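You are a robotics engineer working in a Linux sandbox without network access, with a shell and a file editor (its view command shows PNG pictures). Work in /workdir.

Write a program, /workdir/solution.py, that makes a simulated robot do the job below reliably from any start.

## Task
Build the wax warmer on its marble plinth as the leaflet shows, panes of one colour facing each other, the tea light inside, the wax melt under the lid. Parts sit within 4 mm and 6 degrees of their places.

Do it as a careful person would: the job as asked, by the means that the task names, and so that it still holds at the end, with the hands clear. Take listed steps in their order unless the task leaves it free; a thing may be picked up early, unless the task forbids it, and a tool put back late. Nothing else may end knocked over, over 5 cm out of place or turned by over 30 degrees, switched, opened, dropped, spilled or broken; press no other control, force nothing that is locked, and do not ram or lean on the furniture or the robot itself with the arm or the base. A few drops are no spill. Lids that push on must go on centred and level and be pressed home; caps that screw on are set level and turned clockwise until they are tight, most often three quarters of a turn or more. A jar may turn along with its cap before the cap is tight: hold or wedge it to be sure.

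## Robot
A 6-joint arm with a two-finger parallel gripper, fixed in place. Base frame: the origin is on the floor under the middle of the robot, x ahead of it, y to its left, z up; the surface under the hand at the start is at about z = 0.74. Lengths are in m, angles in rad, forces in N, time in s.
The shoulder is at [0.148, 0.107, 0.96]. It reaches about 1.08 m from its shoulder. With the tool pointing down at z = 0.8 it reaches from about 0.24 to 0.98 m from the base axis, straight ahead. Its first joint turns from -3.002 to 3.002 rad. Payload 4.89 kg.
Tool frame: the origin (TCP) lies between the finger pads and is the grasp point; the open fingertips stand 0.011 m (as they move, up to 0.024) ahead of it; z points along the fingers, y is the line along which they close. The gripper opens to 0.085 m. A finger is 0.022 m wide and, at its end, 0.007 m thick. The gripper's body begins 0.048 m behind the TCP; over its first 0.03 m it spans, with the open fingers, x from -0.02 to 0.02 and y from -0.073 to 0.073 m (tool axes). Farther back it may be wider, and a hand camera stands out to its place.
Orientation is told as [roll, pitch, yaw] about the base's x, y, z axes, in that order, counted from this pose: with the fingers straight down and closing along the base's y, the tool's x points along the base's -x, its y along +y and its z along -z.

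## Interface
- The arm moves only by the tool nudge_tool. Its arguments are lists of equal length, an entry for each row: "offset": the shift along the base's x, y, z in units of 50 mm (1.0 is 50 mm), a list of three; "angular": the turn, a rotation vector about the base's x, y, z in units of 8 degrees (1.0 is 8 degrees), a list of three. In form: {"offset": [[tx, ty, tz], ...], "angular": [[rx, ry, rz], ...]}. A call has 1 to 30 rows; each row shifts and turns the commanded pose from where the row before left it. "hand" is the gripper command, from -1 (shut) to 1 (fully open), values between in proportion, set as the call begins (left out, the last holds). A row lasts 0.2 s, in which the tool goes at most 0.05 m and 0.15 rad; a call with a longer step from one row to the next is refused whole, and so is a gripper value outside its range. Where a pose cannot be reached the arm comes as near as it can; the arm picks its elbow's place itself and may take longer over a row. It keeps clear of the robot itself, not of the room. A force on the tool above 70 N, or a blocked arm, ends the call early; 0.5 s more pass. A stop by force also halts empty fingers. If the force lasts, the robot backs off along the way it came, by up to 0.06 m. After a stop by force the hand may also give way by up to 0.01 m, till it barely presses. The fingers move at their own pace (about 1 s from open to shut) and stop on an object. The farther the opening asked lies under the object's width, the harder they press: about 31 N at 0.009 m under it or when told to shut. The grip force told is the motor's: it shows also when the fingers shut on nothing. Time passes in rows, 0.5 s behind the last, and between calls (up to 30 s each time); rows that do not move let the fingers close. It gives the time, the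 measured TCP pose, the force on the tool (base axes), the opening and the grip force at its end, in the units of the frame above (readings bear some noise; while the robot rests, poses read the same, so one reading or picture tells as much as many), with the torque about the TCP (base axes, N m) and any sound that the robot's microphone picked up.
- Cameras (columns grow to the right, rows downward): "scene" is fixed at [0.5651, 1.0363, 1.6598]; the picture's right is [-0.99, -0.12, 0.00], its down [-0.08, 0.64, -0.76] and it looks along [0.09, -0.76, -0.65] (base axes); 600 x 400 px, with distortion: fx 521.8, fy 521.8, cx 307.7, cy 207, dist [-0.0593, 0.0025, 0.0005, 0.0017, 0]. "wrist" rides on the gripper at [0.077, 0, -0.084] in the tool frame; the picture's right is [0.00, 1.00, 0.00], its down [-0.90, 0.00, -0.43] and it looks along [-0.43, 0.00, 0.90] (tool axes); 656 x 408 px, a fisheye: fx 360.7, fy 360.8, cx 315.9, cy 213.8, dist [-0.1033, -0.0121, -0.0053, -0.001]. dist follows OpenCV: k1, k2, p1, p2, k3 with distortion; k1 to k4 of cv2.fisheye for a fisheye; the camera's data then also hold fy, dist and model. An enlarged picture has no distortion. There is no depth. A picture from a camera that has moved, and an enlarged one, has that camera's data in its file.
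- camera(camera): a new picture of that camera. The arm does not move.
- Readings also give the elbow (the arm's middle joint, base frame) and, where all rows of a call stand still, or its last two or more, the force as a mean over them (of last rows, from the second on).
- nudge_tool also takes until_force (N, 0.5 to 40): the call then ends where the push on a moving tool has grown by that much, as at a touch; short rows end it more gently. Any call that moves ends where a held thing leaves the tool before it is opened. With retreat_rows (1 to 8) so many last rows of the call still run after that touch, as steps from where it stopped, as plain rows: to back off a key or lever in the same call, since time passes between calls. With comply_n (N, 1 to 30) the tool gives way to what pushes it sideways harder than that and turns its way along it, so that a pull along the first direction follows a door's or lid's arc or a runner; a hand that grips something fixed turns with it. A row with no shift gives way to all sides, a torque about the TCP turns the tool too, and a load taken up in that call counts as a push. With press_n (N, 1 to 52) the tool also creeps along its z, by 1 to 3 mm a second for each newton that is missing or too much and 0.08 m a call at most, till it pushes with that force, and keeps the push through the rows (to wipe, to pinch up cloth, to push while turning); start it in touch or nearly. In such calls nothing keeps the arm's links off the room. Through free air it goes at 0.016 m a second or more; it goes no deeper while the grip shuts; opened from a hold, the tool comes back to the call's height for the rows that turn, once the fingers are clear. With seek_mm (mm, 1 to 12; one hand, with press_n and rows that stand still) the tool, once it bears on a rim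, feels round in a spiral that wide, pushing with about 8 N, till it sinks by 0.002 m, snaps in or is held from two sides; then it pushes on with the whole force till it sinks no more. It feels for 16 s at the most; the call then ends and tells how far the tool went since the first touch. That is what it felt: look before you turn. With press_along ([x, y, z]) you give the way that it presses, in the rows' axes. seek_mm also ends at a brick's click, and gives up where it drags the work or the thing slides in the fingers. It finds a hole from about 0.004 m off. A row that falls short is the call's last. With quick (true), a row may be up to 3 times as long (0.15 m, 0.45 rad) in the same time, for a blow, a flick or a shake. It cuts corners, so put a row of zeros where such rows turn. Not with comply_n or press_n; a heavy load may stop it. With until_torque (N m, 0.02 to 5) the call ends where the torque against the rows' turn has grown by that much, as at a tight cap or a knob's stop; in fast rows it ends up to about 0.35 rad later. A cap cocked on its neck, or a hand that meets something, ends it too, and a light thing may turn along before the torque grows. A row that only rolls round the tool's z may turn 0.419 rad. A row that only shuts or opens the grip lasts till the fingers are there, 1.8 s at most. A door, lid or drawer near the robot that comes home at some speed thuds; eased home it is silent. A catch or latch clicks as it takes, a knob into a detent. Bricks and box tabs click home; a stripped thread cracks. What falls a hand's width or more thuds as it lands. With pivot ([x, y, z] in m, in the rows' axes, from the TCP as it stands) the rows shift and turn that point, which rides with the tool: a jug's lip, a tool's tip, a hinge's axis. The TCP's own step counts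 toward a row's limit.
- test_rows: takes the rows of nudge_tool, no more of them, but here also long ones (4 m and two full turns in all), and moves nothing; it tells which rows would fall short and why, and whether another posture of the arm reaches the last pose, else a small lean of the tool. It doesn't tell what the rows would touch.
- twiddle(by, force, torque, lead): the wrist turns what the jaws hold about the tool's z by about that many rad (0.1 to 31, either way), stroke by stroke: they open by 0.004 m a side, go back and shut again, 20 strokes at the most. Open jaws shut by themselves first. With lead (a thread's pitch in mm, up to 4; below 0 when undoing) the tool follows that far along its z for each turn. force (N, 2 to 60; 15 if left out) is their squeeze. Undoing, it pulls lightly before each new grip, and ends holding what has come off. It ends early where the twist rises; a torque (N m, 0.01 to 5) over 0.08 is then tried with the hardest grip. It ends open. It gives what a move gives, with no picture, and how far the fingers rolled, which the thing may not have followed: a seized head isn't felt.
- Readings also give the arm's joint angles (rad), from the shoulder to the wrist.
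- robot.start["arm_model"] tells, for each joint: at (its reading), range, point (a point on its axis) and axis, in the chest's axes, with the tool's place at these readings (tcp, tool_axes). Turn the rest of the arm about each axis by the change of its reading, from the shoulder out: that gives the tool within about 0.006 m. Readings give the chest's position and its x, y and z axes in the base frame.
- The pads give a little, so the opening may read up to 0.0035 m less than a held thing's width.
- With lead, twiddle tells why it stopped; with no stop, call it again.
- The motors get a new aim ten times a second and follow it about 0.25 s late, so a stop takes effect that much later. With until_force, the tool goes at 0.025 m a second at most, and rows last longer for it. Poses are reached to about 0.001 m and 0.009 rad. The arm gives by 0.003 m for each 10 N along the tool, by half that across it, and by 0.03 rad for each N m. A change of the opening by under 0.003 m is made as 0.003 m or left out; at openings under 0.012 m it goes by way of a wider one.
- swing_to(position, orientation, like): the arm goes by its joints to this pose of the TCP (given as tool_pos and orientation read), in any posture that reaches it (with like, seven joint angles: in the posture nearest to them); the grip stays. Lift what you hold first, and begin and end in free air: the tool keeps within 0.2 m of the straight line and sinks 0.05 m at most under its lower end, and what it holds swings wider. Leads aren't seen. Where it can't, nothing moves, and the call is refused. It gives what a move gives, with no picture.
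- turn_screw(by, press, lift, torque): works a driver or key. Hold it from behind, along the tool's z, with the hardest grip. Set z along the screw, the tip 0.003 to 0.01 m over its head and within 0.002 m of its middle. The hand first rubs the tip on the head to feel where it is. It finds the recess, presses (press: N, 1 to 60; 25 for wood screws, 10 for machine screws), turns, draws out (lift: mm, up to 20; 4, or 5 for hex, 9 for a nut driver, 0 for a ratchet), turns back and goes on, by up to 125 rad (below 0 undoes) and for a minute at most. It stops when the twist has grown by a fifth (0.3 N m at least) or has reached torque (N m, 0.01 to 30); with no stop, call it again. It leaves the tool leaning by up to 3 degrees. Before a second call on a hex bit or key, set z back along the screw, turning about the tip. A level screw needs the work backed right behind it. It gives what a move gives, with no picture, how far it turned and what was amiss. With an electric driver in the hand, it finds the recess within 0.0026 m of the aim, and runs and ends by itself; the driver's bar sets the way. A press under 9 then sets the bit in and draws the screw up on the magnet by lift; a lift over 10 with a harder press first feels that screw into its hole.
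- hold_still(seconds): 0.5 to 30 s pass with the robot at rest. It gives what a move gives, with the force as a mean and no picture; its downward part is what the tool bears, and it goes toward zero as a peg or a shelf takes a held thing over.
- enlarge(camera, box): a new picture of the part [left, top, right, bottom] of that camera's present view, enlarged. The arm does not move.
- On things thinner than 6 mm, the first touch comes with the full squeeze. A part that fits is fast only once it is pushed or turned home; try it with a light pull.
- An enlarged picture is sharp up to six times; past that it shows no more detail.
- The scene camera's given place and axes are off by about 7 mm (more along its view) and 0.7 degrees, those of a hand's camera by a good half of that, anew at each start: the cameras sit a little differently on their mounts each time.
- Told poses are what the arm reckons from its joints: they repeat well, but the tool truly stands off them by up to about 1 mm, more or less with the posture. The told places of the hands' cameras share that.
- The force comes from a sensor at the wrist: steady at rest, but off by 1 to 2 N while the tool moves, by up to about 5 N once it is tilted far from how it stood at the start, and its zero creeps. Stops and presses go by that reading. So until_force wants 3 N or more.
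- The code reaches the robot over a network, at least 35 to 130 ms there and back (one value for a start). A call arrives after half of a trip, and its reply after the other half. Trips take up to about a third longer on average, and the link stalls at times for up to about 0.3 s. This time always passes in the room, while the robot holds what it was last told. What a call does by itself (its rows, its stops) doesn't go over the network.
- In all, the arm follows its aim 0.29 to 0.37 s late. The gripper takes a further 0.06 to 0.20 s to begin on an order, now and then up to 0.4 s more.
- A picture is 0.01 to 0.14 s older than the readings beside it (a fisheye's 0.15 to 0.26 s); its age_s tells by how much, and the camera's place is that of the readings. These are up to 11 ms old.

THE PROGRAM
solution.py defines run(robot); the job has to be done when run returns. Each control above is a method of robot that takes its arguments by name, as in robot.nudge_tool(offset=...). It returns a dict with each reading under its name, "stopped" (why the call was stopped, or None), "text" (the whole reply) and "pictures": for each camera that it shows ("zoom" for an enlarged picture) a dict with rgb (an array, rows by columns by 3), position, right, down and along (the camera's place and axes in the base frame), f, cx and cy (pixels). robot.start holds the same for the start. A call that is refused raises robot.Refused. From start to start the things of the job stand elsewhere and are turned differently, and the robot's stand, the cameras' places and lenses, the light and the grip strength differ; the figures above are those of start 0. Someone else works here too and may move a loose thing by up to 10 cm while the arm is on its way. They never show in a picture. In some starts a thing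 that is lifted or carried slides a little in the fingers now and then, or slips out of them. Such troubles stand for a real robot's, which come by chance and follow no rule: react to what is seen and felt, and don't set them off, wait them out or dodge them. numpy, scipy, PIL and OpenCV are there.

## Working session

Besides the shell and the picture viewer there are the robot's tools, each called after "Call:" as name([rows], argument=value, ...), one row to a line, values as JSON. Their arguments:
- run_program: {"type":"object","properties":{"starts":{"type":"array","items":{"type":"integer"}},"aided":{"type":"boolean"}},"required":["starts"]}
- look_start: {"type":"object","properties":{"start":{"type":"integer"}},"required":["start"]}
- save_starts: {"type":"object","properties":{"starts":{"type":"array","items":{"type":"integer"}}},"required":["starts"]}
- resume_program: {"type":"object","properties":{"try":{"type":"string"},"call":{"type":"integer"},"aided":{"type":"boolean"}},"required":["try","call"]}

Start 0 reads:
time: 0.0
tool_pos: [0.4164, -0.1201, 1.0022]
orientation: [0.0, 0.0, 0.0]
wrist_force: [0.0, 0.0, 0.0]
moment: [0.0, 0.0, 0.0]
opening: 0.0853
grip_force: 0.0
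joint angles: [-0.689, -0.288, 0.0, 2.178, 1.89, 1.571, -0.689]
elbow: [-0.0291, 0.0821, 1.3671]
chest position: [-0.0001, 0.0, 0.96]
chest axes: [[1.0, 0.0, 0.0], [0.0, 1.0, 0.0], [0.0, 0.0, 1.0]]
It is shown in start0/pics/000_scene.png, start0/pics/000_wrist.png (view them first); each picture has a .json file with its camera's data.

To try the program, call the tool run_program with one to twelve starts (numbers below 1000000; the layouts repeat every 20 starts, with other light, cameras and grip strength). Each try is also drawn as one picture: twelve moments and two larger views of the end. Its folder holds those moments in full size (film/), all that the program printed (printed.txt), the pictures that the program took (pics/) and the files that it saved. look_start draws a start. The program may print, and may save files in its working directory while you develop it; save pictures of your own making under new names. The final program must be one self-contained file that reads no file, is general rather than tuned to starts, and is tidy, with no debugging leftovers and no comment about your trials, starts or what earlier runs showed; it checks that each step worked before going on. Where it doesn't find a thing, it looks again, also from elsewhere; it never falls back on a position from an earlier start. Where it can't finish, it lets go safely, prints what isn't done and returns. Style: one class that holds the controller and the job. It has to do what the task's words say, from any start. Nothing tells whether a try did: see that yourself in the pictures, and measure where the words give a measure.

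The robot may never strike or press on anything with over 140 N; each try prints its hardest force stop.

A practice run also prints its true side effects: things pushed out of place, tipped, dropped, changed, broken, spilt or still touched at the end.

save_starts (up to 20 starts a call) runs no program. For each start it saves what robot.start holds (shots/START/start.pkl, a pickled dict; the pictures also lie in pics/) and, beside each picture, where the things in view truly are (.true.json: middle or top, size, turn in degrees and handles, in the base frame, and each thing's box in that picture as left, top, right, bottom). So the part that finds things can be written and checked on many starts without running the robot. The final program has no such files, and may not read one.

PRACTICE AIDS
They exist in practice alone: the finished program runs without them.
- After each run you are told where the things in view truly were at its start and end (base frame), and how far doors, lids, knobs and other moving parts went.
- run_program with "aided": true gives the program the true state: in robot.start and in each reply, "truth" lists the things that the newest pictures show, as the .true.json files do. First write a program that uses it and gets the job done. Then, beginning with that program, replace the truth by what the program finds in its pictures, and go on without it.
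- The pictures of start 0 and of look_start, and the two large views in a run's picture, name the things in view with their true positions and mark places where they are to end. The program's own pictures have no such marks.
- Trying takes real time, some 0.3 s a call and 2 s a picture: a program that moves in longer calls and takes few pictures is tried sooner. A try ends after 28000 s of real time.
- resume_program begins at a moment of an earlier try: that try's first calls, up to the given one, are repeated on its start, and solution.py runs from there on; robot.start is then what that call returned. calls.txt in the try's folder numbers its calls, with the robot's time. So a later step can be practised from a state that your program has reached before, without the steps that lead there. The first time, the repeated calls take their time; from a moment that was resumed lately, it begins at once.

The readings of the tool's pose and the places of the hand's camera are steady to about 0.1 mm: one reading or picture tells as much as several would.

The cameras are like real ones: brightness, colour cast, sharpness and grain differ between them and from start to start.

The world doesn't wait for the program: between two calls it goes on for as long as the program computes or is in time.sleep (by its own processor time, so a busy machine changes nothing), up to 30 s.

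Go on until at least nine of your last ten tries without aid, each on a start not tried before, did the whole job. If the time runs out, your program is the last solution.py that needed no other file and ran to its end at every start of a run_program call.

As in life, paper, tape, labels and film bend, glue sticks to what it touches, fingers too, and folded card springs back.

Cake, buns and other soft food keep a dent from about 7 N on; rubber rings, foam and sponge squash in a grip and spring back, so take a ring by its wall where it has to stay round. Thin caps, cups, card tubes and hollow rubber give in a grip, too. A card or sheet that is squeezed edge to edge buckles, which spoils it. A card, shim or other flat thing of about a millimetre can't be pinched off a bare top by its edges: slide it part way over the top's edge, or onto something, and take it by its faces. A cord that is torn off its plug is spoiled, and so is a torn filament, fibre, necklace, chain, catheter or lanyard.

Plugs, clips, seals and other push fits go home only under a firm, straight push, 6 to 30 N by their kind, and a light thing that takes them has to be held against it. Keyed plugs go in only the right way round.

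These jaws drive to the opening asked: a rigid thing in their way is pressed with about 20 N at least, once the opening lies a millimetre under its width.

```bash
cd /workdir; ls -laR . | head -50; cat start0/pics/*.json; nproc; free -g; python3 -c "import cv2, scipy, numpy, sys; print(cv2.__version__, scipy.__version__, numpy.__version__, sys.version)"
```

```text
.:
total 16
drwxr-xr-x  4 agent agent 4096 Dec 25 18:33 .
drwxr-xr-x 22 root  root  4096 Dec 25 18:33 ..
drwxr-xr-x  2 agent agent 4096 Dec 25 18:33 pics
drwxr-xr-x  3 agent agent 4096 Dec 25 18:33 start0

./pics:
total 8
drwxr-xr-x 2 agent agent 4096 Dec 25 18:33 .
drwxr-xr-x 4 agent agent 4096 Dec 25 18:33 ..

./start0:
total 12
drwxr-xr-x 3 agent agent 4096 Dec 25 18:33 .
drwxr-xr-x 4 agent agent 4096 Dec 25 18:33 ..
drwxr-xr-x 2 agent agent 4096 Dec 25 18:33 pics

./start0/pics:
total 664
drwxr-xr-x 2 agent agent   4096 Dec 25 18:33 .
drwxr-xr-x 3 agent agent   4096 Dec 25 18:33 ..
-rw-r--r-- 1 agent agent    277 Jan  1  1970 000_scene.json
-rw-r--r-- 1 agent agent 309820 Jan  1  1970 000_scene.png
-rw-r--r-- 1 agent agent    275 Jan  1  1970 000_wrist.json
-rw-r--r-- 1 agent agent 349910 Jan  1  1970 000_wrist.png
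{"position": [0.5651, 1.0363, 1.6598], "right": [-0.9932, -0.1164, 0.0], "down": [-0.0752, 0.6415, -0.7634], "along": [0.0889, -0.7583, -0.6459], "f": 521.8, "cx": 307.7, "cy": 207.0, "fy": 521.8, "dist": [-0.0593, 0.0025, 0.0005, 0.0017, 0], "model": "radial", "age_s": 0.049}{"position": [0.339, -0.1204, 1.0864], "right": [0.0008, 1.0, -0.0003], "down": [0.9035, -0.0006, 0.4285], "along": [0.4285, -0.0006, -0.9035], "f": 360.7, "cx": 315.9, "cy": 213.8, "fy": 360.8, "dist": [-0.1033, -0.0121, -0.0053, -0.001], "model": "fisheye", "age_s": 0.221}2
               total        used        free      shared  buff/cache   available
Mem:               3           0           3           0           0           3
Swap:              0           0           0
4.12.0 1.16.1 2.3.5 3.13.15 (main, Aug  5 2026, 12:25:43) [GCC 15.3.0]
```

View /workdir/start0/pics/000_scene.png

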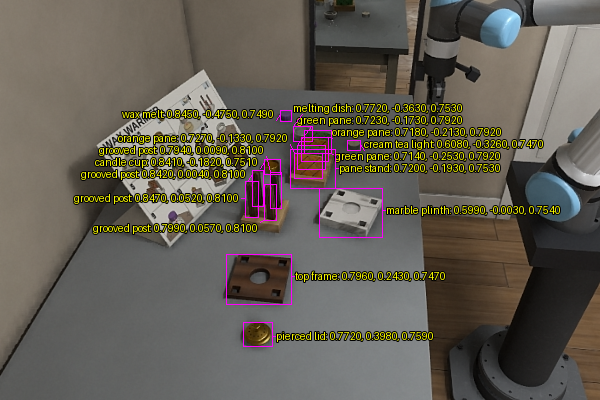

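View /workdir/start0/pics/000_wrist.png

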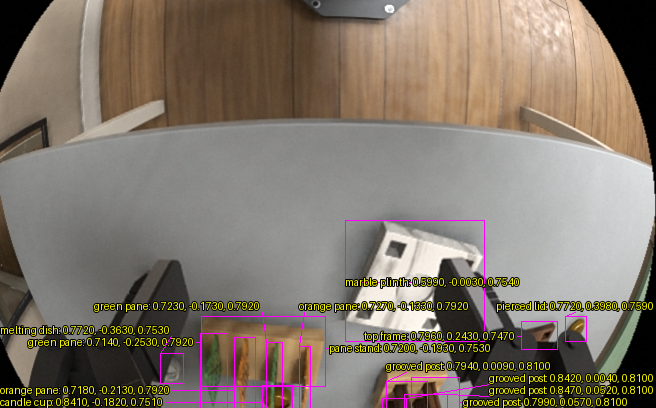

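Call:
save_starts(starts=[0,1,2,3,4,5,6,7,8,9,10,11,12,13,14,15,16,17,18,19])

```text
shots/0: start.pkl, pics/000_scene.true.json, pics/000_wrist.true.json
shots/1: start.pkl, pics/000_scene.true.json, pics/000_wrist.true.json
shots/2: start.pkl, pics/000_scene.true.json, pics/000_wrist.true.json
shots/3: start.pkl, pics/000_scene.true.json, pics/000_wrist.true.json
shots/4: start.pkl, pics/000_scene.true.json, pics/000_wrist.true.json
shots/5: start.pkl, pics/000_scene.true.json, pics/000_wrist.true.json
shots/6: start.pkl, pics/000_scene.true.json, pics/000_wrist.true.json
shots/7: start.pkl, pics/000_scene.true.json, pics/000_wrist.true.json
shots/8: start.pkl, pics/000_scene.true.json, pics/000_wrist.true.json
shots/9: start.pkl, pics/000_scene.true.json, pics/000_wrist.true.json
shots/10: start.pkl, pics/000_scene.true.json, pics/000_wrist.true.json
shots/11: start.pkl, pics/000_scene.true.json, pics/000_wrist.true.json
shots/12: start.pkl, pics/000_scene.true.json, pics/000_wrist.true.json
shots/13: start.pkl, pics/000_scene.true.json, pics/000_wrist.true.json
shots/14: start.pkl, pics/000_scene.true.json, pics/000_wrist.true.json
shots/15: start.pkl, pics/000_scene.true.json, pics/000_wrist.true.json
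shots/16: start.pkl, pics/000_scene.true.json, pics/000_wrist.true.json
shots/17: start.pkl, pics/000_scene.true.json, pics/000_wrist.true.json
shots/18: start.pkl, pics/000_scene.true.json, pics/000_wrist.true.json
shots/19: start.pkl, pics/000_scene.true.json, pics/000_wrist.true.json
```

```bash
cd /workdir; ls shots/0 shots/0/pics; cat shots/0/pics/000_scene.true.json; echo; python3 -c "
import pickle
d=pickle.load(open('shots/0/start.pkl','rb'))
for k,v in d.items():
    if k!='pictures': print(k, v)
for k,v in d['pictures'].items():
    print(k, {a:(b if a!='rgb' else b.shape) for a,b in v.items()})
"
```

```text
shots/0:
pics
start.pkl

shots/0/pics:
000_scene.json
000_scene.png
000_scene.true.json
000_wrist.json
000_wrist.png
000_wrist.true.json
{"time_s": 0.0, "things": [{"name": "marble plinth", "centre": [0.599, -0.003, 0.754], "size": [0.128, 0.128, 0.028], "yaw": -107.0, "tilt": 0, "foot_top_z": [0.74, 0.768], "box": [319, 188, 382, 237]}, {"name": "grooved post", "centre": [0.799, 0.057, 0.81], "size": [0.018, 0.018, 0.124], "yaw": -96.0, "tilt": 0, "foot_top_z": [0.748, 0.872], "box": [264, 184, 276, 220]}, {"name": "grooved post", "centre": [0.794, 0.009, 0.81], "size": [0.018, 0.018, 0.124], "yaw": -96.0, "tilt": 0, "foot_top_z": [0.748, 0.872], "box": [270, 172, 281, 208]}, {"name": "grooved post", "centre": [0.847, 0.052, 0.81], "size": [0.018, 0.018, 0.124], "yaw": -96.0, "tilt": 0, "foot_top_z": [0.748, 0.872], "box": [245, 181, 258, 217]}, {"name": "grooved post", "centre": [0.842, 0.004, 0.81], "size": [0.018, 0.018, 0.124], "yaw": -96.0, "tilt": 0, "foot_top_z": [0.748, 0.872], "box": [252, 170, 263, 206]}, {"name": "orange pane", "centre": [0.727, -0.133, 0.792], "size": [0.08, 0.003, 0.088], "yaw": -6.0, "tilt": 0, "foot_top_z": [0.748, 0.836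], "box": [294, 153, 322, 178]}, {"name": "green pane", "centre": [0.723, -0.173, 0.792], "size": [0.08, 0.003, 0.088], "yaw": -6.0, "tilt": 0, "foot_top_z": [0.748, 0.836], "box": [297, 145, 325, 169]}, {"name": "orange pane", "centre": [0.718, -0.213, 0.792], "size": [0.08, 0.003, 0.088], "yaw": -6.0, "tilt": 0, "foot_top_z": [0.748, 0.836], "box": [301, 137, 328, 161]}, {"name": "green pane", "centre": [0.714, -0.253, 0.792], "size": [0.08, 0.003, 0.088], "yaw": -6.0, "tilt": 0, "foot_top_z": [0.748, 0.836], "box": [304, 130, 331, 153]}, {"name": "top frame", "centre": [0.796, 0.243, 0.747], "size": [0.128, 0.128, 0.014], "yaw": 0.0, "tilt": 0, "foot_top_z": [0.74, 0.754], "box": [226, 254, 291, 304]}, {"name": "candle cup", "centre": [0.841, -0.182, 0.751], "size": [0.046, 0.046, 0.023], "yaw": -55.0, "tilt": 0, "foot_top_z": [0.74, 0.763], "box": [264, 159, 280, 174]}, {"name": "cream tea light", "centre": [0.608, -0.326, 0.747], "size": [0.038, 0.038, 0.015], "yaw": -103.0, "tilt": 0, "foot_top_z": [0.74, 0.755], "box": [347, 140, 360, 150]}, {"name": "melting dish", "centre": [0.772, -0.363, 0.753], "size": [0.058, 0.058, 0.026], "yaw": 82.0, "tilt": 0, "foot_top_z": [0.74, 0.766], "box": [293, 126, 312, 141]}, {"name": "wax melt", "centre": [0.845, -0.475, 0.749], "size": [0.038, 0.038, 0.019], "yaw": -151.0, "tilt": 0, "foot_top_z": [0.74, 0.759], "box": [280, 110, 291, 121]}, {"name": "pierced lid", "centre": [0.772, 0.398, 0.759], "size": [0.058, 0.058, 0.038], "yaw": 169.0, "tilt": 0, "foot_top_z": [0.74, 0.778], "box": [243, 322, 272, 346]}, {"name": "pane stand", "centre": [0.72, -0.193, 0.753], "size": [0.1, 0.16, 0.026], "yaw": -6.0, "tilt": 0, "foot_top_z": [0.74, 0.766], "box": [290, 149, 335, 188]}]}
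stopped None
text time: 0.0
tool_pos: [0.4164, -0.1201, 1.0022]
orientation: [0.0, 0.0, 0.0]
wrist_force: [0.0, 0.0, 0.0]
moment: [0.0, 0.0, 0.0]
opening: 0.0853
grip_force: 0.0
joint angles: [-0.689, -0.288, 0.0, 2.178, 1.89, 1.571, -0.689]
elbow: [-0.0291, 0.0821, 1.3671]
chest position: [-0.0001, 0.0, 0.96]
chest axes: [[1.0, 0.0, 0.0], [0.0, 1.0, 0.0], [0.0, 0.0, 1.0]]
time 0.0
tool_pos [0.4164, -0.1201, 1.0022]
orientation [0.0, 0.0, 0.0]
wrist_force [0.0, 0.0, 0.0]
moment [0.0, 0.0, 0.0]
opening 0.0853
grip_force 0.0
joint angles [-0.689, -0.288, 0.0, 2.178, 1.89, 1.571, -0.689]
elbow [-0.0291, 0.0821, 1.3671]
chest position [-0.0001, 0.0, 0.96]
chest axes [[1.0, 0.0, 0.0], [0.0, 1.0, 0.0], [0.0, 0.0, 1.0]]
arm_model {'at': [-0.68941, -0.28833, 0.0, 2.17887, 1.89072, 1.57097, -0.68871], 'range': [[-2.96706, 2.96706], [-1.65806, 1.95477], [0.0, 0.0], [0.03491, 2.86234], [-1.15192, 4.76475], [-2.96706, 2.96706], [-3.05433, 3.05433]], 'point': [[0.06, 0.0, 0.0], [0.1478, 0.1065, 0.0], [0.1478, 0.1065, 0.0], [-0.0288, 0.0822, 0.4075], [0.2584, -0.1544, 0.2842], [0.3392, -0.0564, 0.2842], [0.4163, -0.12, 0.1842]], 'axis': [[0.0, 0.0, 1.0], [0.636, 0.7717, 0.0], [0.0, 0.0, 0.0], [0.636, 0.7717, 0.0], [-0.636, -0.7717, 0.0], [-0.7717, 0.636, -0.0001], [-0.0001, -0.0002, -1.0]], 'slides': [False, False, False, False, False, False, False], 'tcp': [0.4163, -0.1201, 0.0422], 'tool_axes': [[-1.0, 0.0006, 0.0001], [0.0006, 1.0, -0.0002], [-0.0001, -0.0002, -1.0]]}
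scene {'position': array([0.5651, 1.0363, 1.6598]), 'right': array([-0.9932, -0.1164,  0.    ]), 'down': array([-0.0752,  0.6415, -0.7634]), 'along': array([ 0.0889, -0.7583, -0.6459]), 'f': 521.8, 'cx': 307.7, 'cy': 207.0, 'fy': 521.8, 'dist': array([-0.0593,  0.0025,  0.0005,  0.0017,  0.    ]), 'model': 'radial', 'age_s': 0.049, 'rgb': (400, 600, 3)}
wrist {'position': array([ 0.339 , -0.1204,  1.0864]), 'right': array([ 8.e-04,  1.e+00, -3.e-04]), 'down': array([ 9.035e-01, -6.000e-04,  4.285e-01]), 'along': array([ 4.285e-01, -6.000e-04, -9.035e-01]), 'f': 360.7, 'cx': 315.9, 'cy': 213.8, 'fy': 360.8, 'dist': array([-0.1033, -0.0121, -0.0053, -0.001 ]), 'model': 'fisheye', 'age_s': 0.221, 'rgb': (408, 656, 3)}
```

```bash
cd /workdir; python3 -c "
import json,pickle
for s in range(20):
    d=pickle.load(open(f'shots/{s}/start.pkl','rb'))
    t=json.load(open(f'shots/{s}/pics/000_scene.true.json'))
    print('==',s,d['tool_pos'],d['orientation'],d['chest position'],d['pictures']['scene']['position'],d['pictures']['scene']['along'],d['pictures']['scene']['f'], d['arm_model']['point'][1])
    if s<6:
      for th in t['things']:
        print('   ',th['name'],th['centre'],th['size'],th['yaw'],th['foot_top_z'], {k:v for k,v in th.items() if k not in ('name','centre','size','yaw','foot_top_z','box','tilt')})
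"
python3 -c "
import pickle, numpy as np
from PIL import Image
for k in range(0,20,6):
    W=Image.new('RGB',(1800,800))
    for i in range(6):
        if k+i<20:
            d=pickle.load(open(f'/workdir/shots/{k+i}/start.pkl','rb'))
            W.paste(Image.fromarray(d['pictures']['scene']['rgb']),((i%3)*600,(i//3)*400))
    W.save(f'/workdir/pics/m{k}.png')
"
```

```text
== 0 [0.4164, -0.1201, 1.0022] [0.0, 0.0, 0.0] [-0.0001, 0.0, 0.96] [0.5651 1.0363 1.6598] [ 0.0889 -0.7583 -0.6459] 521.8 [0.1478, 0.1065, 0.0]
    marble plinth [0.599, -0.003, 0.754] [0.128, 0.128, 0.028] -107.0 [0.74, 0.768] {}
    grooved post [0.799, 0.057, 0.81] [0.018, 0.018, 0.124] -96.0 [0.748, 0.872] {}
    grooved post [0.794, 0.009, 0.81] [0.018, 0.018, 0.124] -96.0 [0.748, 0.872] {}
    grooved post [0.847, 0.052, 0.81] [0.018, 0.018, 0.124] -96.0 [0.748, 0.872] {}
    grooved post [0.842, 0.004, 0.81] [0.018, 0.018, 0.124] -96.0 [0.748, 0.872] {}
    orange pane [0.727, -0.133, 0.792] [0.08, 0.003, 0.088] -6.0 [0.748, 0.836] {}
    green pane [0.723, -0.173, 0.792] [0.08, 0.003, 0.088] -6.0 [0.748, 0.836] {}
    orange pane [0.718, -0.213, 0.792] [0.08, 0.003, 0.088] -6.0 [0.748, 0.836] {}
    green pane [0.714, -0.253, 0.792] [0.08, 0.003, 0.088] -6.0 [0.748, 0.836] {}
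    top frame [0.796, 0.243, 0.747] [0.128, 0.128, 0.014] 0.0 [0.74, 0.754] {}
    candle cup [0.841, -0.182, 0.751] [0.046, 0.046, 0.023] -55.0 [0.74, 0.763] {}
    cream tea light [0.608, -0.326, 0.747] [0.038, 0.038, 0.015] -103.0 [0.74, 0.755] {}
    melting dish [0.772, -0.363, 0.753] [0.058, 0.058, 0.026] 82.0 [0.74, 0.766] {}
    wax melt [0.845, -0.475, 0.749] [0.038, 0.038, 0.019] -151.0 [0.74, 0.759] {}
    pierced lid [0.772, 0.398, 0.759] [0.058, 0.058, 0.038] 169.0 [0.74, 0.778] {}
    pane stand [0.72, -0.193, 0.753] [0.1, 0.16, 0.026] -6.0 [0.74, 0.766] {}
== 1 [0.5405, -0.2062, 0.9917] [-0.002, 0.0, 0.0] [0.0001, 0.0, 0.96] [0.2808 0.5694 1.599 ] [ 0.3505 -0.5122 -0.7841] 400.5 [0.145, 0.1087, 0.0]
    marble plinth [0.811, -0.029, 0.754] [0.128, 0.128, 0.028] 96.0 [0.74, 0.768] {}
    grooved post [0.548, 0.08, 0.81] [0.018, 0.018, 0.124] -73.0 [0.748, 0.872] {}
    grooved post [0.562, 0.034, 0.81] [0.018, 0.018, 0.124] -73.0 [0.748, 0.872] {}
    grooved post [0.594, 0.095, 0.81] [0.018, 0.018, 0.124] -73.0 [0.748, 0.872] {}
    grooved post [0.608, 0.049, 0.81] [0.018, 0.018, 0.124] -73.0 [0.748, 0.872] {}
    orange pane [0.729, -0.19, 0.792] [0.08, 0.003, 0.088] -12.0 [0.748, 0.836] {}
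    green pane [0.721, -0.229, 0.792] [0.08, 0.003, 0.088] -12.0 [0.748, 0.836] {}
    orange pane [0.713, -0.269, 0.792] [0.08, 0.003, 0.088] -12.0 [0.748, 0.836] {}
    green pane [0.705, -0.308, 0.792] [0.08, 0.003, 0.088] -12.0 [0.748, 0.836] {}
    top frame [0.639, 0.271, 0.747] [0.128, 0.128, 0.014] 36.0 [0.74, 0.754] {}
    candle cup [0.579, -0.062, 0.751] [0.046, 0.046, 0.023] -78.0 [0.74, 0.763] {}
    cream tea light [0.547, -0.301, 0.747] [0.038, 0.038, 0.015] -10.0 [0.74, 0.755] {}
    melting dish [0.443, -0.107, 0.753] [0.058, 0.058, 0.026] -3.0 [0.74, 0.766] {}
    wax melt [0.714, -0.457, 0.749] [0.038, 0.038, 0.019] -170.0 [0.74, 0.759] {}
    pierced lid [0.61, 0.458, 0.759] [0.058, 0.058, 0.038] -76.0 [0.74, 0.778] {}
    pane stand [0.717, -0.249, 0.753] [0.1, 0.16, 0.026] -12.0 [0.74, 0.766] {}
== 2 [0.5402, 0.1481, 1.0876] [0.0, 0.002, 0.0] [0.0001, 0.0001, 0.9599] [0.009  0.5822 1.4567] [ 0.5837 -0.5003 -0.6395] 521.5 [0.0559, 0.1379, 0.0]
    marble plinth [0.712, -0.002, 0.754] [0.128, 0.128, 0.028] 64.0 [0.74, 0.768] {}
    grooved post [0.694, 0.181, 0.81] [0.018, 0.018, 0.124] -67.0 [0.748, 0.872] {}
    grooved post [0.712, 0.137, 0.81] [0.018, 0.018, 0.124] -67.0 [0.748, 0.872] {}
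    grooved post [0.738, 0.2, 0.81] [0.018, 0.018, 0.124] -67.0 [0.748, 0.872] {}
    grooved post [0.756, 0.156, 0.81] [0.018, 0.018, 0.124] -67.0 [0.748, 0.872] {}
    orange pane [0.552, -0.032, 0.792] [0.08, 0.003, 0.088] -14.0 [0.748, 0.836] {}
    green pane [0.542, -0.071, 0.792] [0.08, 0.003, 0.088] -14.0 [0.748, 0.836] {}
    orange pane [0.532, -0.109, 0.792] [0.08, 0.003, 0.088] -14.0 [0.748, 0.836] {}
    green pane [0.522, -0.148, 0.792] [0.08, 0.003, 0.088] -14.0 [0.748, 0.836] {}
    top frame [0.617, 0.419, 0.747] [0.128, 0.128, 0.014] 147.0 [0.74, 0.754] {}
    candle cup [0.795, -0.245, 0.751] [0.046, 0.046, 0.023] -142.0 [0.74, 0.763] {}
    cream tea light [0.451, -0.468, 0.747] [0.038, 0.038, 0.015] 126.0 [0.74, 0.755] {}
    melting dish [0.665, -0.509, 0.753] [0.058, 0.058, 0.026] 13.0 [0.74, 0.766] {}
    wax melt [0.666, -0.297, 0.749] [0.038, 0.038, 0.019] -19.0 [0.74, 0.759] {}
    pierced lid [0.477, 0.123, 0.759] [0.058, 0.058, 0.038] 146.0 [0.74, 0.778] {}
    post block [0.725, 0.169, 0.755] [0.1, 0.1, 0.03] -67.0 [0.74, 0.77] {}
== 3 [0.387, 0.2208, 1.0116] [0.0, 0.0, 0.0] [0.0, 0.0001, 0.96] [-0.0462 -0.7486  1.3728] [ 0.5673  0.6436 -0.5137] 511.7 [0.0261, 0.1338, 0.0]
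    marble plinth [0.583, -0.098, 0.754] [0.128, 0.128, 0.028] 179.0 [0.74, 0.768] {}
    grooved post [0.612, 0.111, 0.81] [0.018, 0.018, 0.124] -89.0 [0.748, 0.872] {}
    grooved post [0.613, 0.063, 0.81] [0.018, 0.018, 0.124] -89.0 [0.748, 0.872] {}
    grooved post [0.66, 0.112, 0.81] [0.018, 0.018, 0.124] -89.0 [0.748, 0.872] {}
    grooved post [0.661, 0.064, 0.81] [0.018, 0.018, 0.124] -89.0 [0.748, 0.872] {}
    orange pane [0.511, -0.258, 0.792] [0.08, 0.003, 0.088] 30.0 [0.748, 0.836] {}
    green pane [0.531, -0.293, 0.792] [0.08, 0.003, 0.088] 30.0 [0.748, 0.836] {}
    orange pane [0.551, -0.327, 0.792] [0.08, 0.003, 0.088] 30.0 [0.748, 0.836] {}
    green pane [0.571, -0.362, 0.792] [0.08, 0.003, 0.088] 30.0 [0.748, 0.836] {}
    top frame [0.406, -0.022, 0.747] [0.128, 0.128, 0.014] 2.0 [0.74, 0.754] {}
    candle cup [0.676, -0.235, 0.751] [0.046, 0.046, 0.023] 150.0 [0.74, 0.763] {}
    cream tea light [0.719, -0.351, 0.747] [0.038, 0.038, 0.015] -77.0 [0.74, 0.755] {}
    melting dish [0.646, -0.501, 0.753] [0.058, 0.058, 0.026] -68.0 [0.74, 0.766] {}
    wax melt [0.537, -0.464, 0.749] [0.038, 0.038, 0.019] 133.0 [0.74, 0.759] {}
    pierced lid [0.557, 0.308, 0.759] [0.058, 0.058, 0.038] -30.0 [0.74, 0.778] {}
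    post block [0.637, 0.088, 0.755] [0.1, 0.1, 0.03] -89.0 [0.74, 0.77] {}
== 4 [0.5202, 0.3062, 1.088] [0.0, -0.002, 0.0] [-0.0, -0.0, 0.96] [ 0.1046 -0.6431  1.572 ] [ 0.3907  0.5898 -0.7067] 438.2 [0.0137, 0.13, 0.0]
    marble plinth [0.81, 0.02, 0.754] [0.128, 0.128, 0.028] 5.0 [0.74, 0.768] {}
    grooved post [0.576, 0.042, 0.81] [0.018, 0.018, 0.124] -66.0 [0.748, 0.872] {}
    grooved post [0.596, -0.002, 0.81] [0.018, 0.018, 0.124] -66.0 [0.748, 0.872] {}
    grooved post [0.62, 0.061, 0.81] [0.018, 0.018, 0.124] -66.0 [0.748, 0.872] {}
    grooved post [0.639, 0.018, 0.81] [0.018, 0.018, 0.124] -66.0 [0.748, 0.872] {}
    orange pane [0.516, -0.115, 0.792] [0.08, 0.003, 0.088] -18.0 [0.748, 0.836] {}
    green pane [0.503, -0.153, 0.792] [0.08, 0.003, 0.088] -18.0 [0.748, 0.836] {}
    orange pane [0.49, -0.191, 0.792] [0.08, 0.003, 0.088] -18.0 [0.748, 0.836] {}
    green pane [0.478, -0.229, 0.792] [0.08, 0.003, 0.088] -18.0 [0.748, 0.836] {}
    top frame [0.433, 0.326, 0.747] [0.128, 0.128, 0.014] 59.0 [0.74, 0.754] {}
    candle cup [0.669, -0.515, 0.751] [0.046, 0.046, 0.023] -96.0 [0.74, 0.763] {}
    cream tea light [0.782, -0.204, 0.747] [0.038, 0.038, 0.015] -7.0 [0.74, 0.755] {}
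    melting dish [0.73, -0.348, 0.753] [0.058, 0.058, 0.026] -149.0 [0.74, 0.766] {}
    wax melt [0.584, -0.366, 0.749] [0.038, 0.038, 0.019] -1.0 [0.74, 0.759] {}
    pierced lid [0.644, 0.238, 0.759] [0.058, 0.058, 0.038] 113.0 [0.74, 0.778] {}
    post block [0.608, 0.03, 0.755] [0.1, 0.1, 0.03] -66.0 [0.74, 0.77] {}
== 5 [0.4669, -0.2443, 1.0147] [0.0, 0.0, 0.0] [0.0001, -0.0002, 0.9601] [0.5187 0.4556 1.718 ] [ 0.1584 -0.4609 -0.8732] 388.6 [0.1615, 0.0935, 0.0]
    marble plinth [0.828, -0.136, 0.754] [0.128, 0.128, 0.028] -87.0 [0.74, 0.768] {}
    grooved post [0.577, -0.009, 0.81] [0.018, 0.018, 0.124] -77.0 [0.748, 0.872] {}
    grooved post [0.588, -0.056, 0.81] [0.018, 0.018, 0.124] -77.0 [0.748, 0.872] {}
    grooved post [0.624, 0.001, 0.81] [0.018, 0.018, 0.124] -77.0 [0.748, 0.872] {}
    grooved post [0.635, -0.046, 0.81] [0.018, 0.018, 0.124] -77.0 [0.748, 0.872] {}
    orange pane [0.737, -0.28, 0.792] [0.08, 0.003, 0.088] 29.0 [0.748, 0.836] {}
    green pane [0.756, -0.315, 0.792] [0.08, 0.003, 0.088] 29.0 [0.748, 0.836] {}
    orange pane [0.776, -0.35, 0.792] [0.08, 0.003, 0.088] 29.0 [0.748, 0.836] {}
    green pane [0.795, -0.385, 0.792] [0.08, 0.003, 0.088] 29.0 [0.748, 0.836] {}
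    top frame [0.636, 0.145, 0.747] [0.128, 0.128, 0.014] -118.0 [0.74, 0.754] {}
    candle cup [0.632, -0.22, 0.751] [0.046, 0.046, 0.023] -56.0 [0.74, 0.763] {}
    cream tea light [0.6, -0.377, 0.747] [0.038, 0.038, 0.015] 58.0 [0.74, 0.755] {}
    melting dish [0.793, -0.491, 0.753] [0.058, 0.058, 0.026] -64.0 [0.74, 0.766] {}
    wax melt [0.504, -0.586, 0.749] [0.038, 0.038, 0.019] 39.0 [0.74, 0.759] {}
    pierced lid [0.564, 0.321, 0.759] [0.058, 0.058, 0.038] -22.0 [0.74, 0.778] {}
    post block [0.606, -0.027, 0.755] [0.1, 0.1, 0.03] -77.0 [0.74, 0.77] {}
== 6 [0.4535, -0.0842, 1.0727] [0.0, 0.0, 0.0] [-0.0001, 0.0002, 0.9601] [ 0.1653 -0.8371  1.4629] [ 0.4305  0.6331 -0.6433] 465.4 [0.1322, 0.1176, 0.0]
== 7 [0.5037, -0.3575, 1.01] [-0.002, -0.002, 0.0] [-0.0002, 0.0002, 0.9599] [0.4272 0.7644 1.3717] [ 0.2607 -0.7592 -0.5964] 450.7 [0.1694, 0.0841, 0.0]
== 8 [0.4744, -0.3563, 1.0755] [0.0, 0.0, 0.0] [-0.0002, 0.0002, 0.9601] [0.3731 0.2851 1.6352] [ 0.34   -0.4363 -0.8331] 486.9 [0.1729, 0.0794, 0.0]
== 9 [0.5014, 0.3279, 1.0339] [0.0, 0.0, 0.0] [0.0, -0.0001, 0.9601] [ 0.2736 -0.7352  1.5804] [ 0.3166  0.5542 -0.7698] 380.2 [0.0072, 0.1275, 0.0]
== 10 [0.5577, 0.0542, 1.0376] [0.0, 0.0, 0.0] [-0.0002, -0.0001, 0.9599] [-0.046  -0.8346  1.7835] [ 0.4538  0.5525 -0.6991] 521.8 [0.0823, 0.1362, 0.0]
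== 11 [0.3646, -0.5011, 0.9932] [0.0, 0.0, 0.0] [0.0, -0.0001, 0.9599] [0.381  0.7939 1.7074] [ 0.2032 -0.6968 -0.6878] 521.8 [0.1912, 0.0428, 0.0]
== 12 [0.5757, 0.1065, 0.9955] [-0.002, 0.002, 0.0] [0.0001, 0.0, 0.9602] [ 0.1718 -0.624   1.6165] [ 0.4945  0.4804 -0.7243] 484.1 [0.0673, 0.1378, 0.0]
== 13 [0.3354, -0.3681, 1.0378] [0.0, 0.0, 0.0] [-0.0001, 0.0001, 0.9601] [0.3766 0.6289 1.5338] [ 0.2447 -0.6265 -0.74  ] 402.7 [0.1898, 0.0469, 0.0]
== 14 [0.5722, -0.034, 1.0707] [0.0, 0.002, 0.001] [-0.0, -0.0001, 0.9601] [0.5472 0.562  1.5888] [ 0.1185 -0.5808 -0.8054] 416.1 [0.1048, 0.1305, 0.0]
== 15 [0.6234, -0.0772, 1.0213] [0.002, 0.0, 0.002] [0.0, -0.0001, 0.9601] [0.134  0.6577 1.4374] [ 0.5859 -0.5593 -0.5864] 497.5 [0.1105, 0.1284, 0.0]
== 16 [0.5562, -0.2169, 1.0466] [0.0, 0.0, 0.0] [0.0001, -0.0001, 0.9601] [0.4476 0.603  1.5612] [ 0.1539 -0.6268 -0.7639] 369.3 [0.1448, 0.1088, 0.0]
== 17 [0.4199, -0.4615, 1.0737] [-0.002, -0.001, 0.0] [-0.0, 0.0002, 0.96] [0.5319 0.5135 1.6093] [ 0.1448 -0.5232 -0.8398] 412.3 [0.1854, 0.0576, 0.0]
== 18 [0.4601, 0.2533, 1.0202] [0.0, 0.0, 0.0] [0.0001, 0.0001, 0.96] [ 0.1578 -0.8223  1.3872] [ 0.3684  0.7368 -0.5669] 466.3 [0.0222, 0.1327, 0.0]
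== 19 [0.5786, -0.1099, 1.0188] [0.0, 0.0, 0.0] [-0.0002, -0.0001, 0.96] [0.0793 0.7577 1.8679] [ 0.3183 -0.5362 -0.7818] 521.8 [0.1218, 0.1234, 0.0]
```

View /workdir/pics/m0.png

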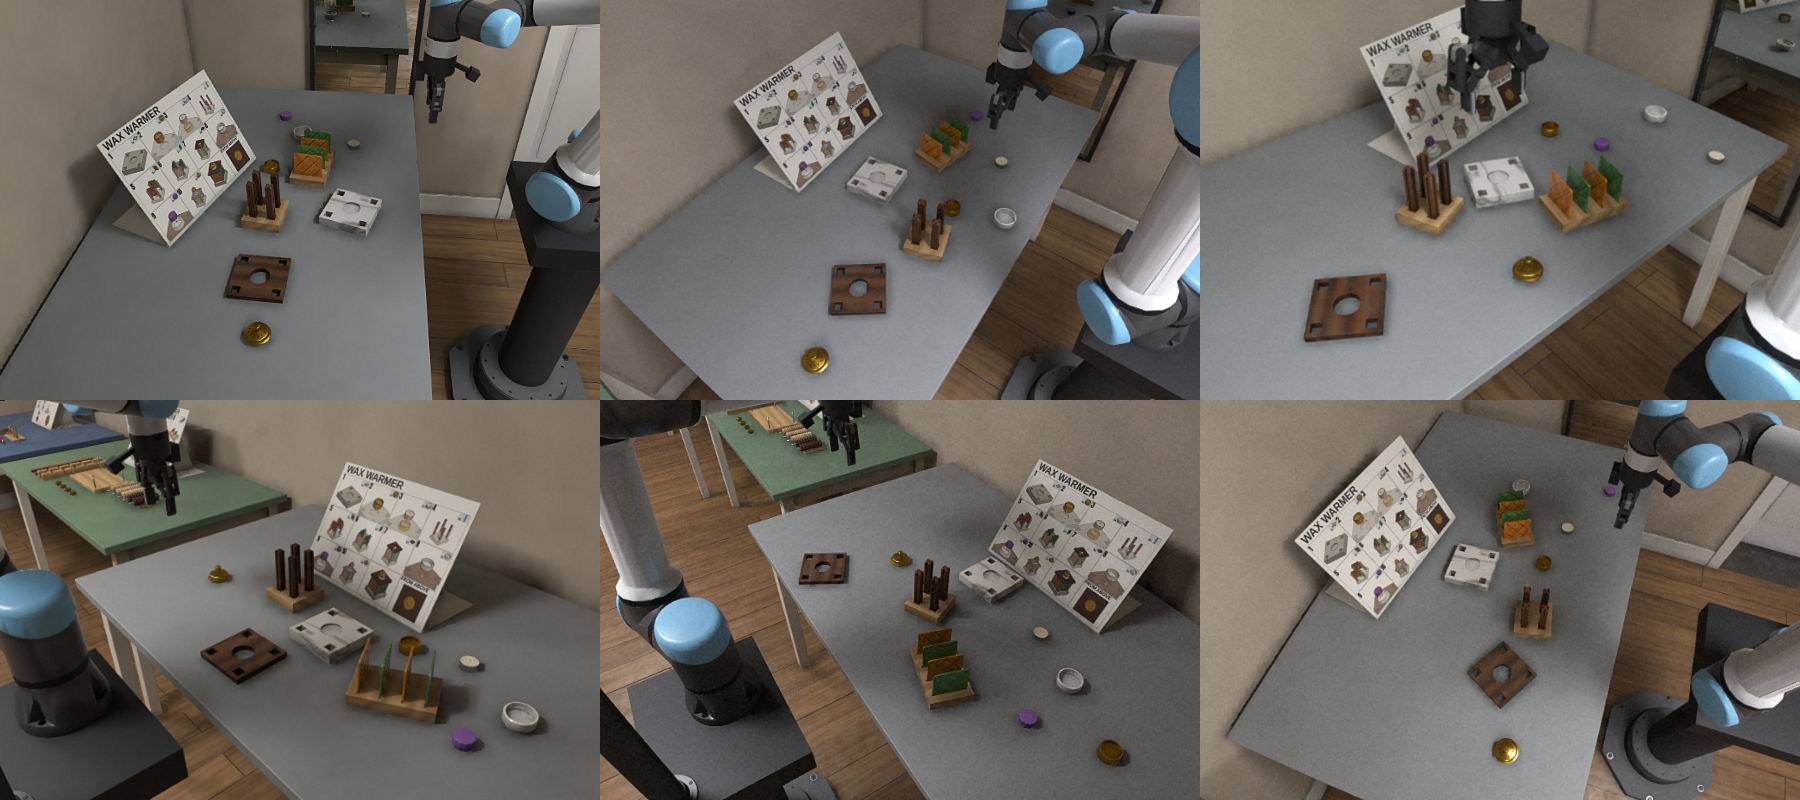

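```bash
cd /workdir; python3 -c "
import json,pickle
for s in range(20):
    t=json.load(open(f'shots/{s}/pics/000_scene.true.json'))
    w=json.load(open(f'shots/{s}/pics/000_wrist.true.json'))
    d={}
    for th in t['things']+w['things']:
        d.setdefault(th['name'],th)
    print(s, ' | '.join(f\"{k.split()[-1]} {v['centre'][0]:.2f},{v['centre'][1]:.2f},{v['yaw']:.0f}\" for k,v in d.items()), len(t['things']))
    print('     ', set((k,tuple(v['size']),tuple(v['foot_top_z'])) for k,v in d.items()) - (S0 if s else set()))
    if s==0: S0=set((k,tuple(v['size']),tuple(v['foot_top_z'])) for k,v in d.items())
"
cat > solution.py <<'EOF'
import numpy as np
from PIL import Image
def run(robot):
    r = robot.enlarge(camera="scene", box=[310, 50, 490, 240])
    print(r['text']); print({k:v for k,v in r['pictures']['zoom'].items() if k!='rgb'}, r['pictures']['zoom']['rgb'].shape)
    r = robot.camera(camera="wrist"); print(r['text'])
    # look at the leaflet with the hand camera
    r = robot.swing_to(position=[0.76,-0.1,1.02], orientation=[0,-0.5,0]); print(r['text'])
    r = robot.camera(camera="wrist")
    r = robot.enlarge(camera="wrist", box=[150, 50, 500, 350])
    print(r['text']); print({k:v for k,v in r['pictures']['zoom'].items() if k!='rgb'}, r['pictures']['zoom']['rgb'].shape)
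    r = robot.nudge_tool(offset=[[0,0,0.2]], angular=[[0,0,0]]); print(r['text'], r.keys(), r['pictures'].keys())
EOF
```

```text
0 plinth 0.60,-0.00,-107 | post 0.80,0.06,-96 | pane 0.73,-0.13,-6 | pane 0.72,-0.17,-6 | frame 0.80,0.24,0 | cup 0.84,-0.18,-55 | light 0.61,-0.33,-103 | dish 0.77,-0.36,82 | melt 0.84,-0.47,-151 | lid 0.77,0.40,169 | stand 0.72,-0.19,-6 16
      {('wax melt', (0.038, 0.038, 0.019), (0.74, 0.759)), ('pane stand', (0.1, 0.16, 0.026), (0.74, 0.766)), ('grooved post', (0.018, 0.018, 0.124), (0.748, 0.872)), ('pierced lid', (0.058, 0.058, 0.038), (0.74, 0.778)), ('orange pane', (0.08, 0.003, 0.088), (0.748, 0.836)), ('marble plinth', (0.128, 0.128, 0.028), (0.74, 0.768)), ('candle cup', (0.046, 0.046, 0.023), (0.74, 0.763)), ('melting dish', (0.058, 0.058, 0.026), (0.74, 0.766)), ('cream tea light', (0.038, 0.038, 0.015), (0.74, 0.755)), ('top frame', (0.128, 0.128, 0.014), (0.74, 0.754)), ('green pane', (0.08, 0.003, 0.088), (0.748, 0.836))}
1 plinth 0.81,-0.03,96 | post 0.55,0.08,-73 | pane 0.73,-0.19,-12 | pane 0.72,-0.23,-12 | frame 0.64,0.27,36 | cup 0.58,-0.06,-78 | light 0.55,-0.30,-10 | dish 0.44,-0.11,-3 | melt 0.71,-0.46,-170 | lid 0.61,0.46,-76 | stand 0.72,-0.25,-12 16
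      set()
2 plinth 0.71,-0.00,64 | post 0.69,0.18,-67 | pane 0.55,-0.03,-14 | pane 0.54,-0.07,-14 | frame 0.62,0.42,147 | cup 0.80,-0.24,-142 | light 0.45,-0.47,126 | dish 0.67,-0.51,13 | melt 0.67,-0.30,-19 | lid 0.48,0.12,146 | block 0.72,0.17,-67 16
      {('post block', (0.1, 0.1, 0.03), (0.74, 0.77))}
3 plinth 0.58,-0.10,179 | post 0.61,0.11,-89 | pane 0.51,-0.26,30 | pane 0.53,-0.29,30 | frame 0.41,-0.02,2 | cup 0.68,-0.23,150 | light 0.72,-0.35,-77 | dish 0.65,-0.50,-68 | melt 0.54,-0.46,133 | lid 0.56,0.31,-30 | block 0.64,0.09,-89 16
      {('post block', (0.1, 0.1, 0.03), (0.74, 0.77))}
4 plinth 0.81,0.02,5 | post 0.58,0.04,-66 | pane 0.52,-0.12,-18 | pane 0.50,-0.15,-18 | frame 0.43,0.33,59 | cup 0.67,-0.52,-96 | light 0.78,-0.20,-7 | dish 0.73,-0.35,-149 | melt 0.58,-0.37,-1 | lid 0.64,0.24,113 | block 0.61,0.03,-66 16
      {('post block', (0.1, 0.1, 0.03), (0.74, 0.77))}
5 plinth 0.83,-0.14,-87 | post 0.58,-0.01,-77 | pane 0.74,-0.28,29 | pane 0.76,-0.32,29 | frame 0.64,0.14,-118 | cup 0.63,-0.22,-56 | light 0.60,-0.38,58 | dish 0.79,-0.49,-64 | melt 0.50,-0.59,39 | lid 0.56,0.32,-22 | block 0.61,-0.03,-77 16
      {('post block', (0.1, 0.1, 0.03), (0.74, 0.77))}
6 plinth 0.77,-0.16,-93 | post 0.59,-0.05,-122 | pane 0.74,-0.28,6 | pane 0.74,-0.33,6 | frame 0.58,0.13,-158 | cup 0.89,-0.32,9 | light 0.70,-0.64,171 | dish 0.57,-0.50,5 | melt 0.62,-0.38,-90 | lid 0.72,0.30,-14 | block 0.60,-0.09,-122 16
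      {('post block', (0.1, 0.1, 0.03), (0.74, 0.77))}
7 plinth 0.63,0.00,178 | post 0.65,0.17,-73 | pane 0.62,-0.13,-7 | pane 0.62,-0.17,-7 | frame 0.69,0.34,-19 | cup 0.44,-0.10,45 | light 0.80,-0.40,130 | dish 0.78,-0.14,-141 | melt 0.83,-0.29,103 | lid 0.41,0.29,-140 | stand 0.62,-0.19,-7 16
      set()
8 plinth 0.71,-0.15,85 | post 0.62,0.02,-75 | pane 0.71,-0.27,-1 | pane 0.71,-0.31,-1 | frame 0.74,0.18,-81 | cup 0.58,-0.23,132 | light 0.76,-0.60,-108 | dish 0.57,-0.38,-62 | melt 0.86,-0.49,79 | lid 0.82,0.02,112 | stand 0.71,-0.33,-1 16
      set()
9 plinth 0.64,-0.10,173 | post 0.60,0.08,-90 | pane 0.68,-0.24,17 | pane 0.69,-0.28,17 | frame 0.78,0.14,-11 | cup 0.51,-0.34,-135 | light 0.62,-0.61,-105 | dish 0.70,-0.49,21 | melt 0.56,-0.44,-131 | lid 0.54,0.16,-176 | block 0.62,0.06,-90 16
      {('post block', (0.1, 0.1, 0.03), (0.74, 0.77))}
10 plinth 0.60,-0.10,71 | post 0.54,0.08,-96 | pane 0.59,-0.23,-4 | pane 0.58,-0.27,-4 | frame 0.55,0.24,104 | cup 0.72,-0.53,-5 | light 0.79,-0.21,-48 | dish 0.78,-0.10,-45 | melt 0.56,-0.42,165 | lid 0.68,0.46,-8 | block 0.56,0.06,-96 16
      {('post block', (0.1, 0.1, 0.03), (0.74, 0.77))}
11 plinth 0.83,-0.24,-115 | post 0.63,0.01,-84 | pane 0.58,-0.21,-32 | pane 0.56,-0.24,-32 | frame 0.71,0.17,4 | cup 0.82,-0.48,71 | light 0.62,-0.45,-91 | dish 0.62,-0.57,-122 | melt 0.85,-0.57,8 | lid 0.48,0.21,15 | stand 0.55,-0.26,-32 16
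      set()
12 plinth 0.84,0.03,81 | post 0.59,0.08,-97 | pane 0.61,-0.11,19 | pane 0.62,-0.14,19 | frame 0.68,0.24,6 | cup 0.74,-0.44,-48 | light 0.45,-0.26,-67 | dish 0.80,-0.59,173 | melt 0.75,-0.20,160 | lid 0.80,0.35,28 | block 0.61,0.06,-97 16
      {('post block', (0.1, 0.1, 0.03), (0.74, 0.77))}
13 plinth 0.74,-0.11,91 | post 0.54,-0.01,-83 | pane 0.61,-0.24,14 | pane 0.62,-0.28,14 | frame 0.69,0.18,-41 | cup 0.75,-0.25,137 | light 0.59,-0.15,8 | dish 0.42,-0.43,-18 | melt 0.85,-0.45,-26 | lid 0.45,0.33,25 | stand 0.63,-0.30,14 16
      set()
14 plinth 0.83,-0.12,13 | post 0.66,0.13,-60 | pane 0.68,-0.18,-8 | pane 0.67,-0.22,-8 | frame 0.62,-0.05,155 | cup 0.45,-0.34,-163 | light 0.83,-0.45,132 | dish 0.71,-0.40,116 | melt 0.83,-0.29,-16 | lid 0.66,0.32,141 | block 0.69,0.12,-60 16
      {('post block', (0.1, 0.1, 0.03), (0.74, 0.77))}
15 plinth 0.68,-0.06,-163 | post 0.80,0.01,-87 | pane 0.71,-0.21,-1 | pane 0.71,-0.26,-1 | frame 0.62,0.30,13 | cup 0.91,-0.42,-32 | light 0.49,-0.21,-33 | dish 0.59,-0.50,-68 | melt 0.82,-0.18,-66 | lid 0.85,0.48,42 | block 0.83,-0.01,-87 16
      {('post block', (0.1, 0.1, 0.03), (0.74, 0.77))}
16 plinth 0.80,-0.15,-141 | post 0.57,-0.07,-64 | pane 0.70,-0.31,-14 | pane 0.69,-0.35,-14 | frame 0.65,0.17,82 | cup 0.83,-0.38,-35 | light 0.48,-0.49,-72 | dish 0.71,-0.58,177 | melt 0.52,-0.26,-125 | lid 0.56,0.35,130 | block 0.60,-0.08,-64 16
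      {('post block', (0.1, 0.1, 0.03), (0.74, 0.77))}
17 plinth 0.84,-0.11,-103 | post 0.56,0.04,-120 | pane 0.67,-0.11,8 | pane 0.67,-0.15,8 | frame 0.78,0.16,-79 | cup 0.64,-0.58,60 | light 0.54,-0.16,103 | dish 0.79,-0.30,-88 | melt 0.63,-0.37,-68 | lid 0.53,0.30,10 15
      set()
18 plinth 0.44,-0.09,180 | post 0.55,0.10,-87 | pane 0.64,-0.14,13 | pane 0.65,-0.18,13 | frame 0.72,0.06,-109 | cup 0.48,-0.41,-53 | light 0.59,-0.43,-124 | dish 0.69,-0.46,13 | melt 0.63,-0.34,-139 | lid 0.72,0.37,-27 | block 0.57,0.08,-87 16
      {('post block', (0.1, 0.1, 0.03), (0.74, 0.77))}
19 plinth 0.42,-0.05,96 | post 0.55,0.10,-81 | pane 0.66,-0.08,-32 | pane 0.64,-0.12,-32 | frame 0.66,0.24,-8 | cup 0.51,-0.36,146 | light 0.66,-0.34,173 | dish 0.58,-0.47,112 | melt 0.28,-0.24,138 | lid 0.49,0.41,130 | stand 0.63,-0.14,-32 16
      set()
```

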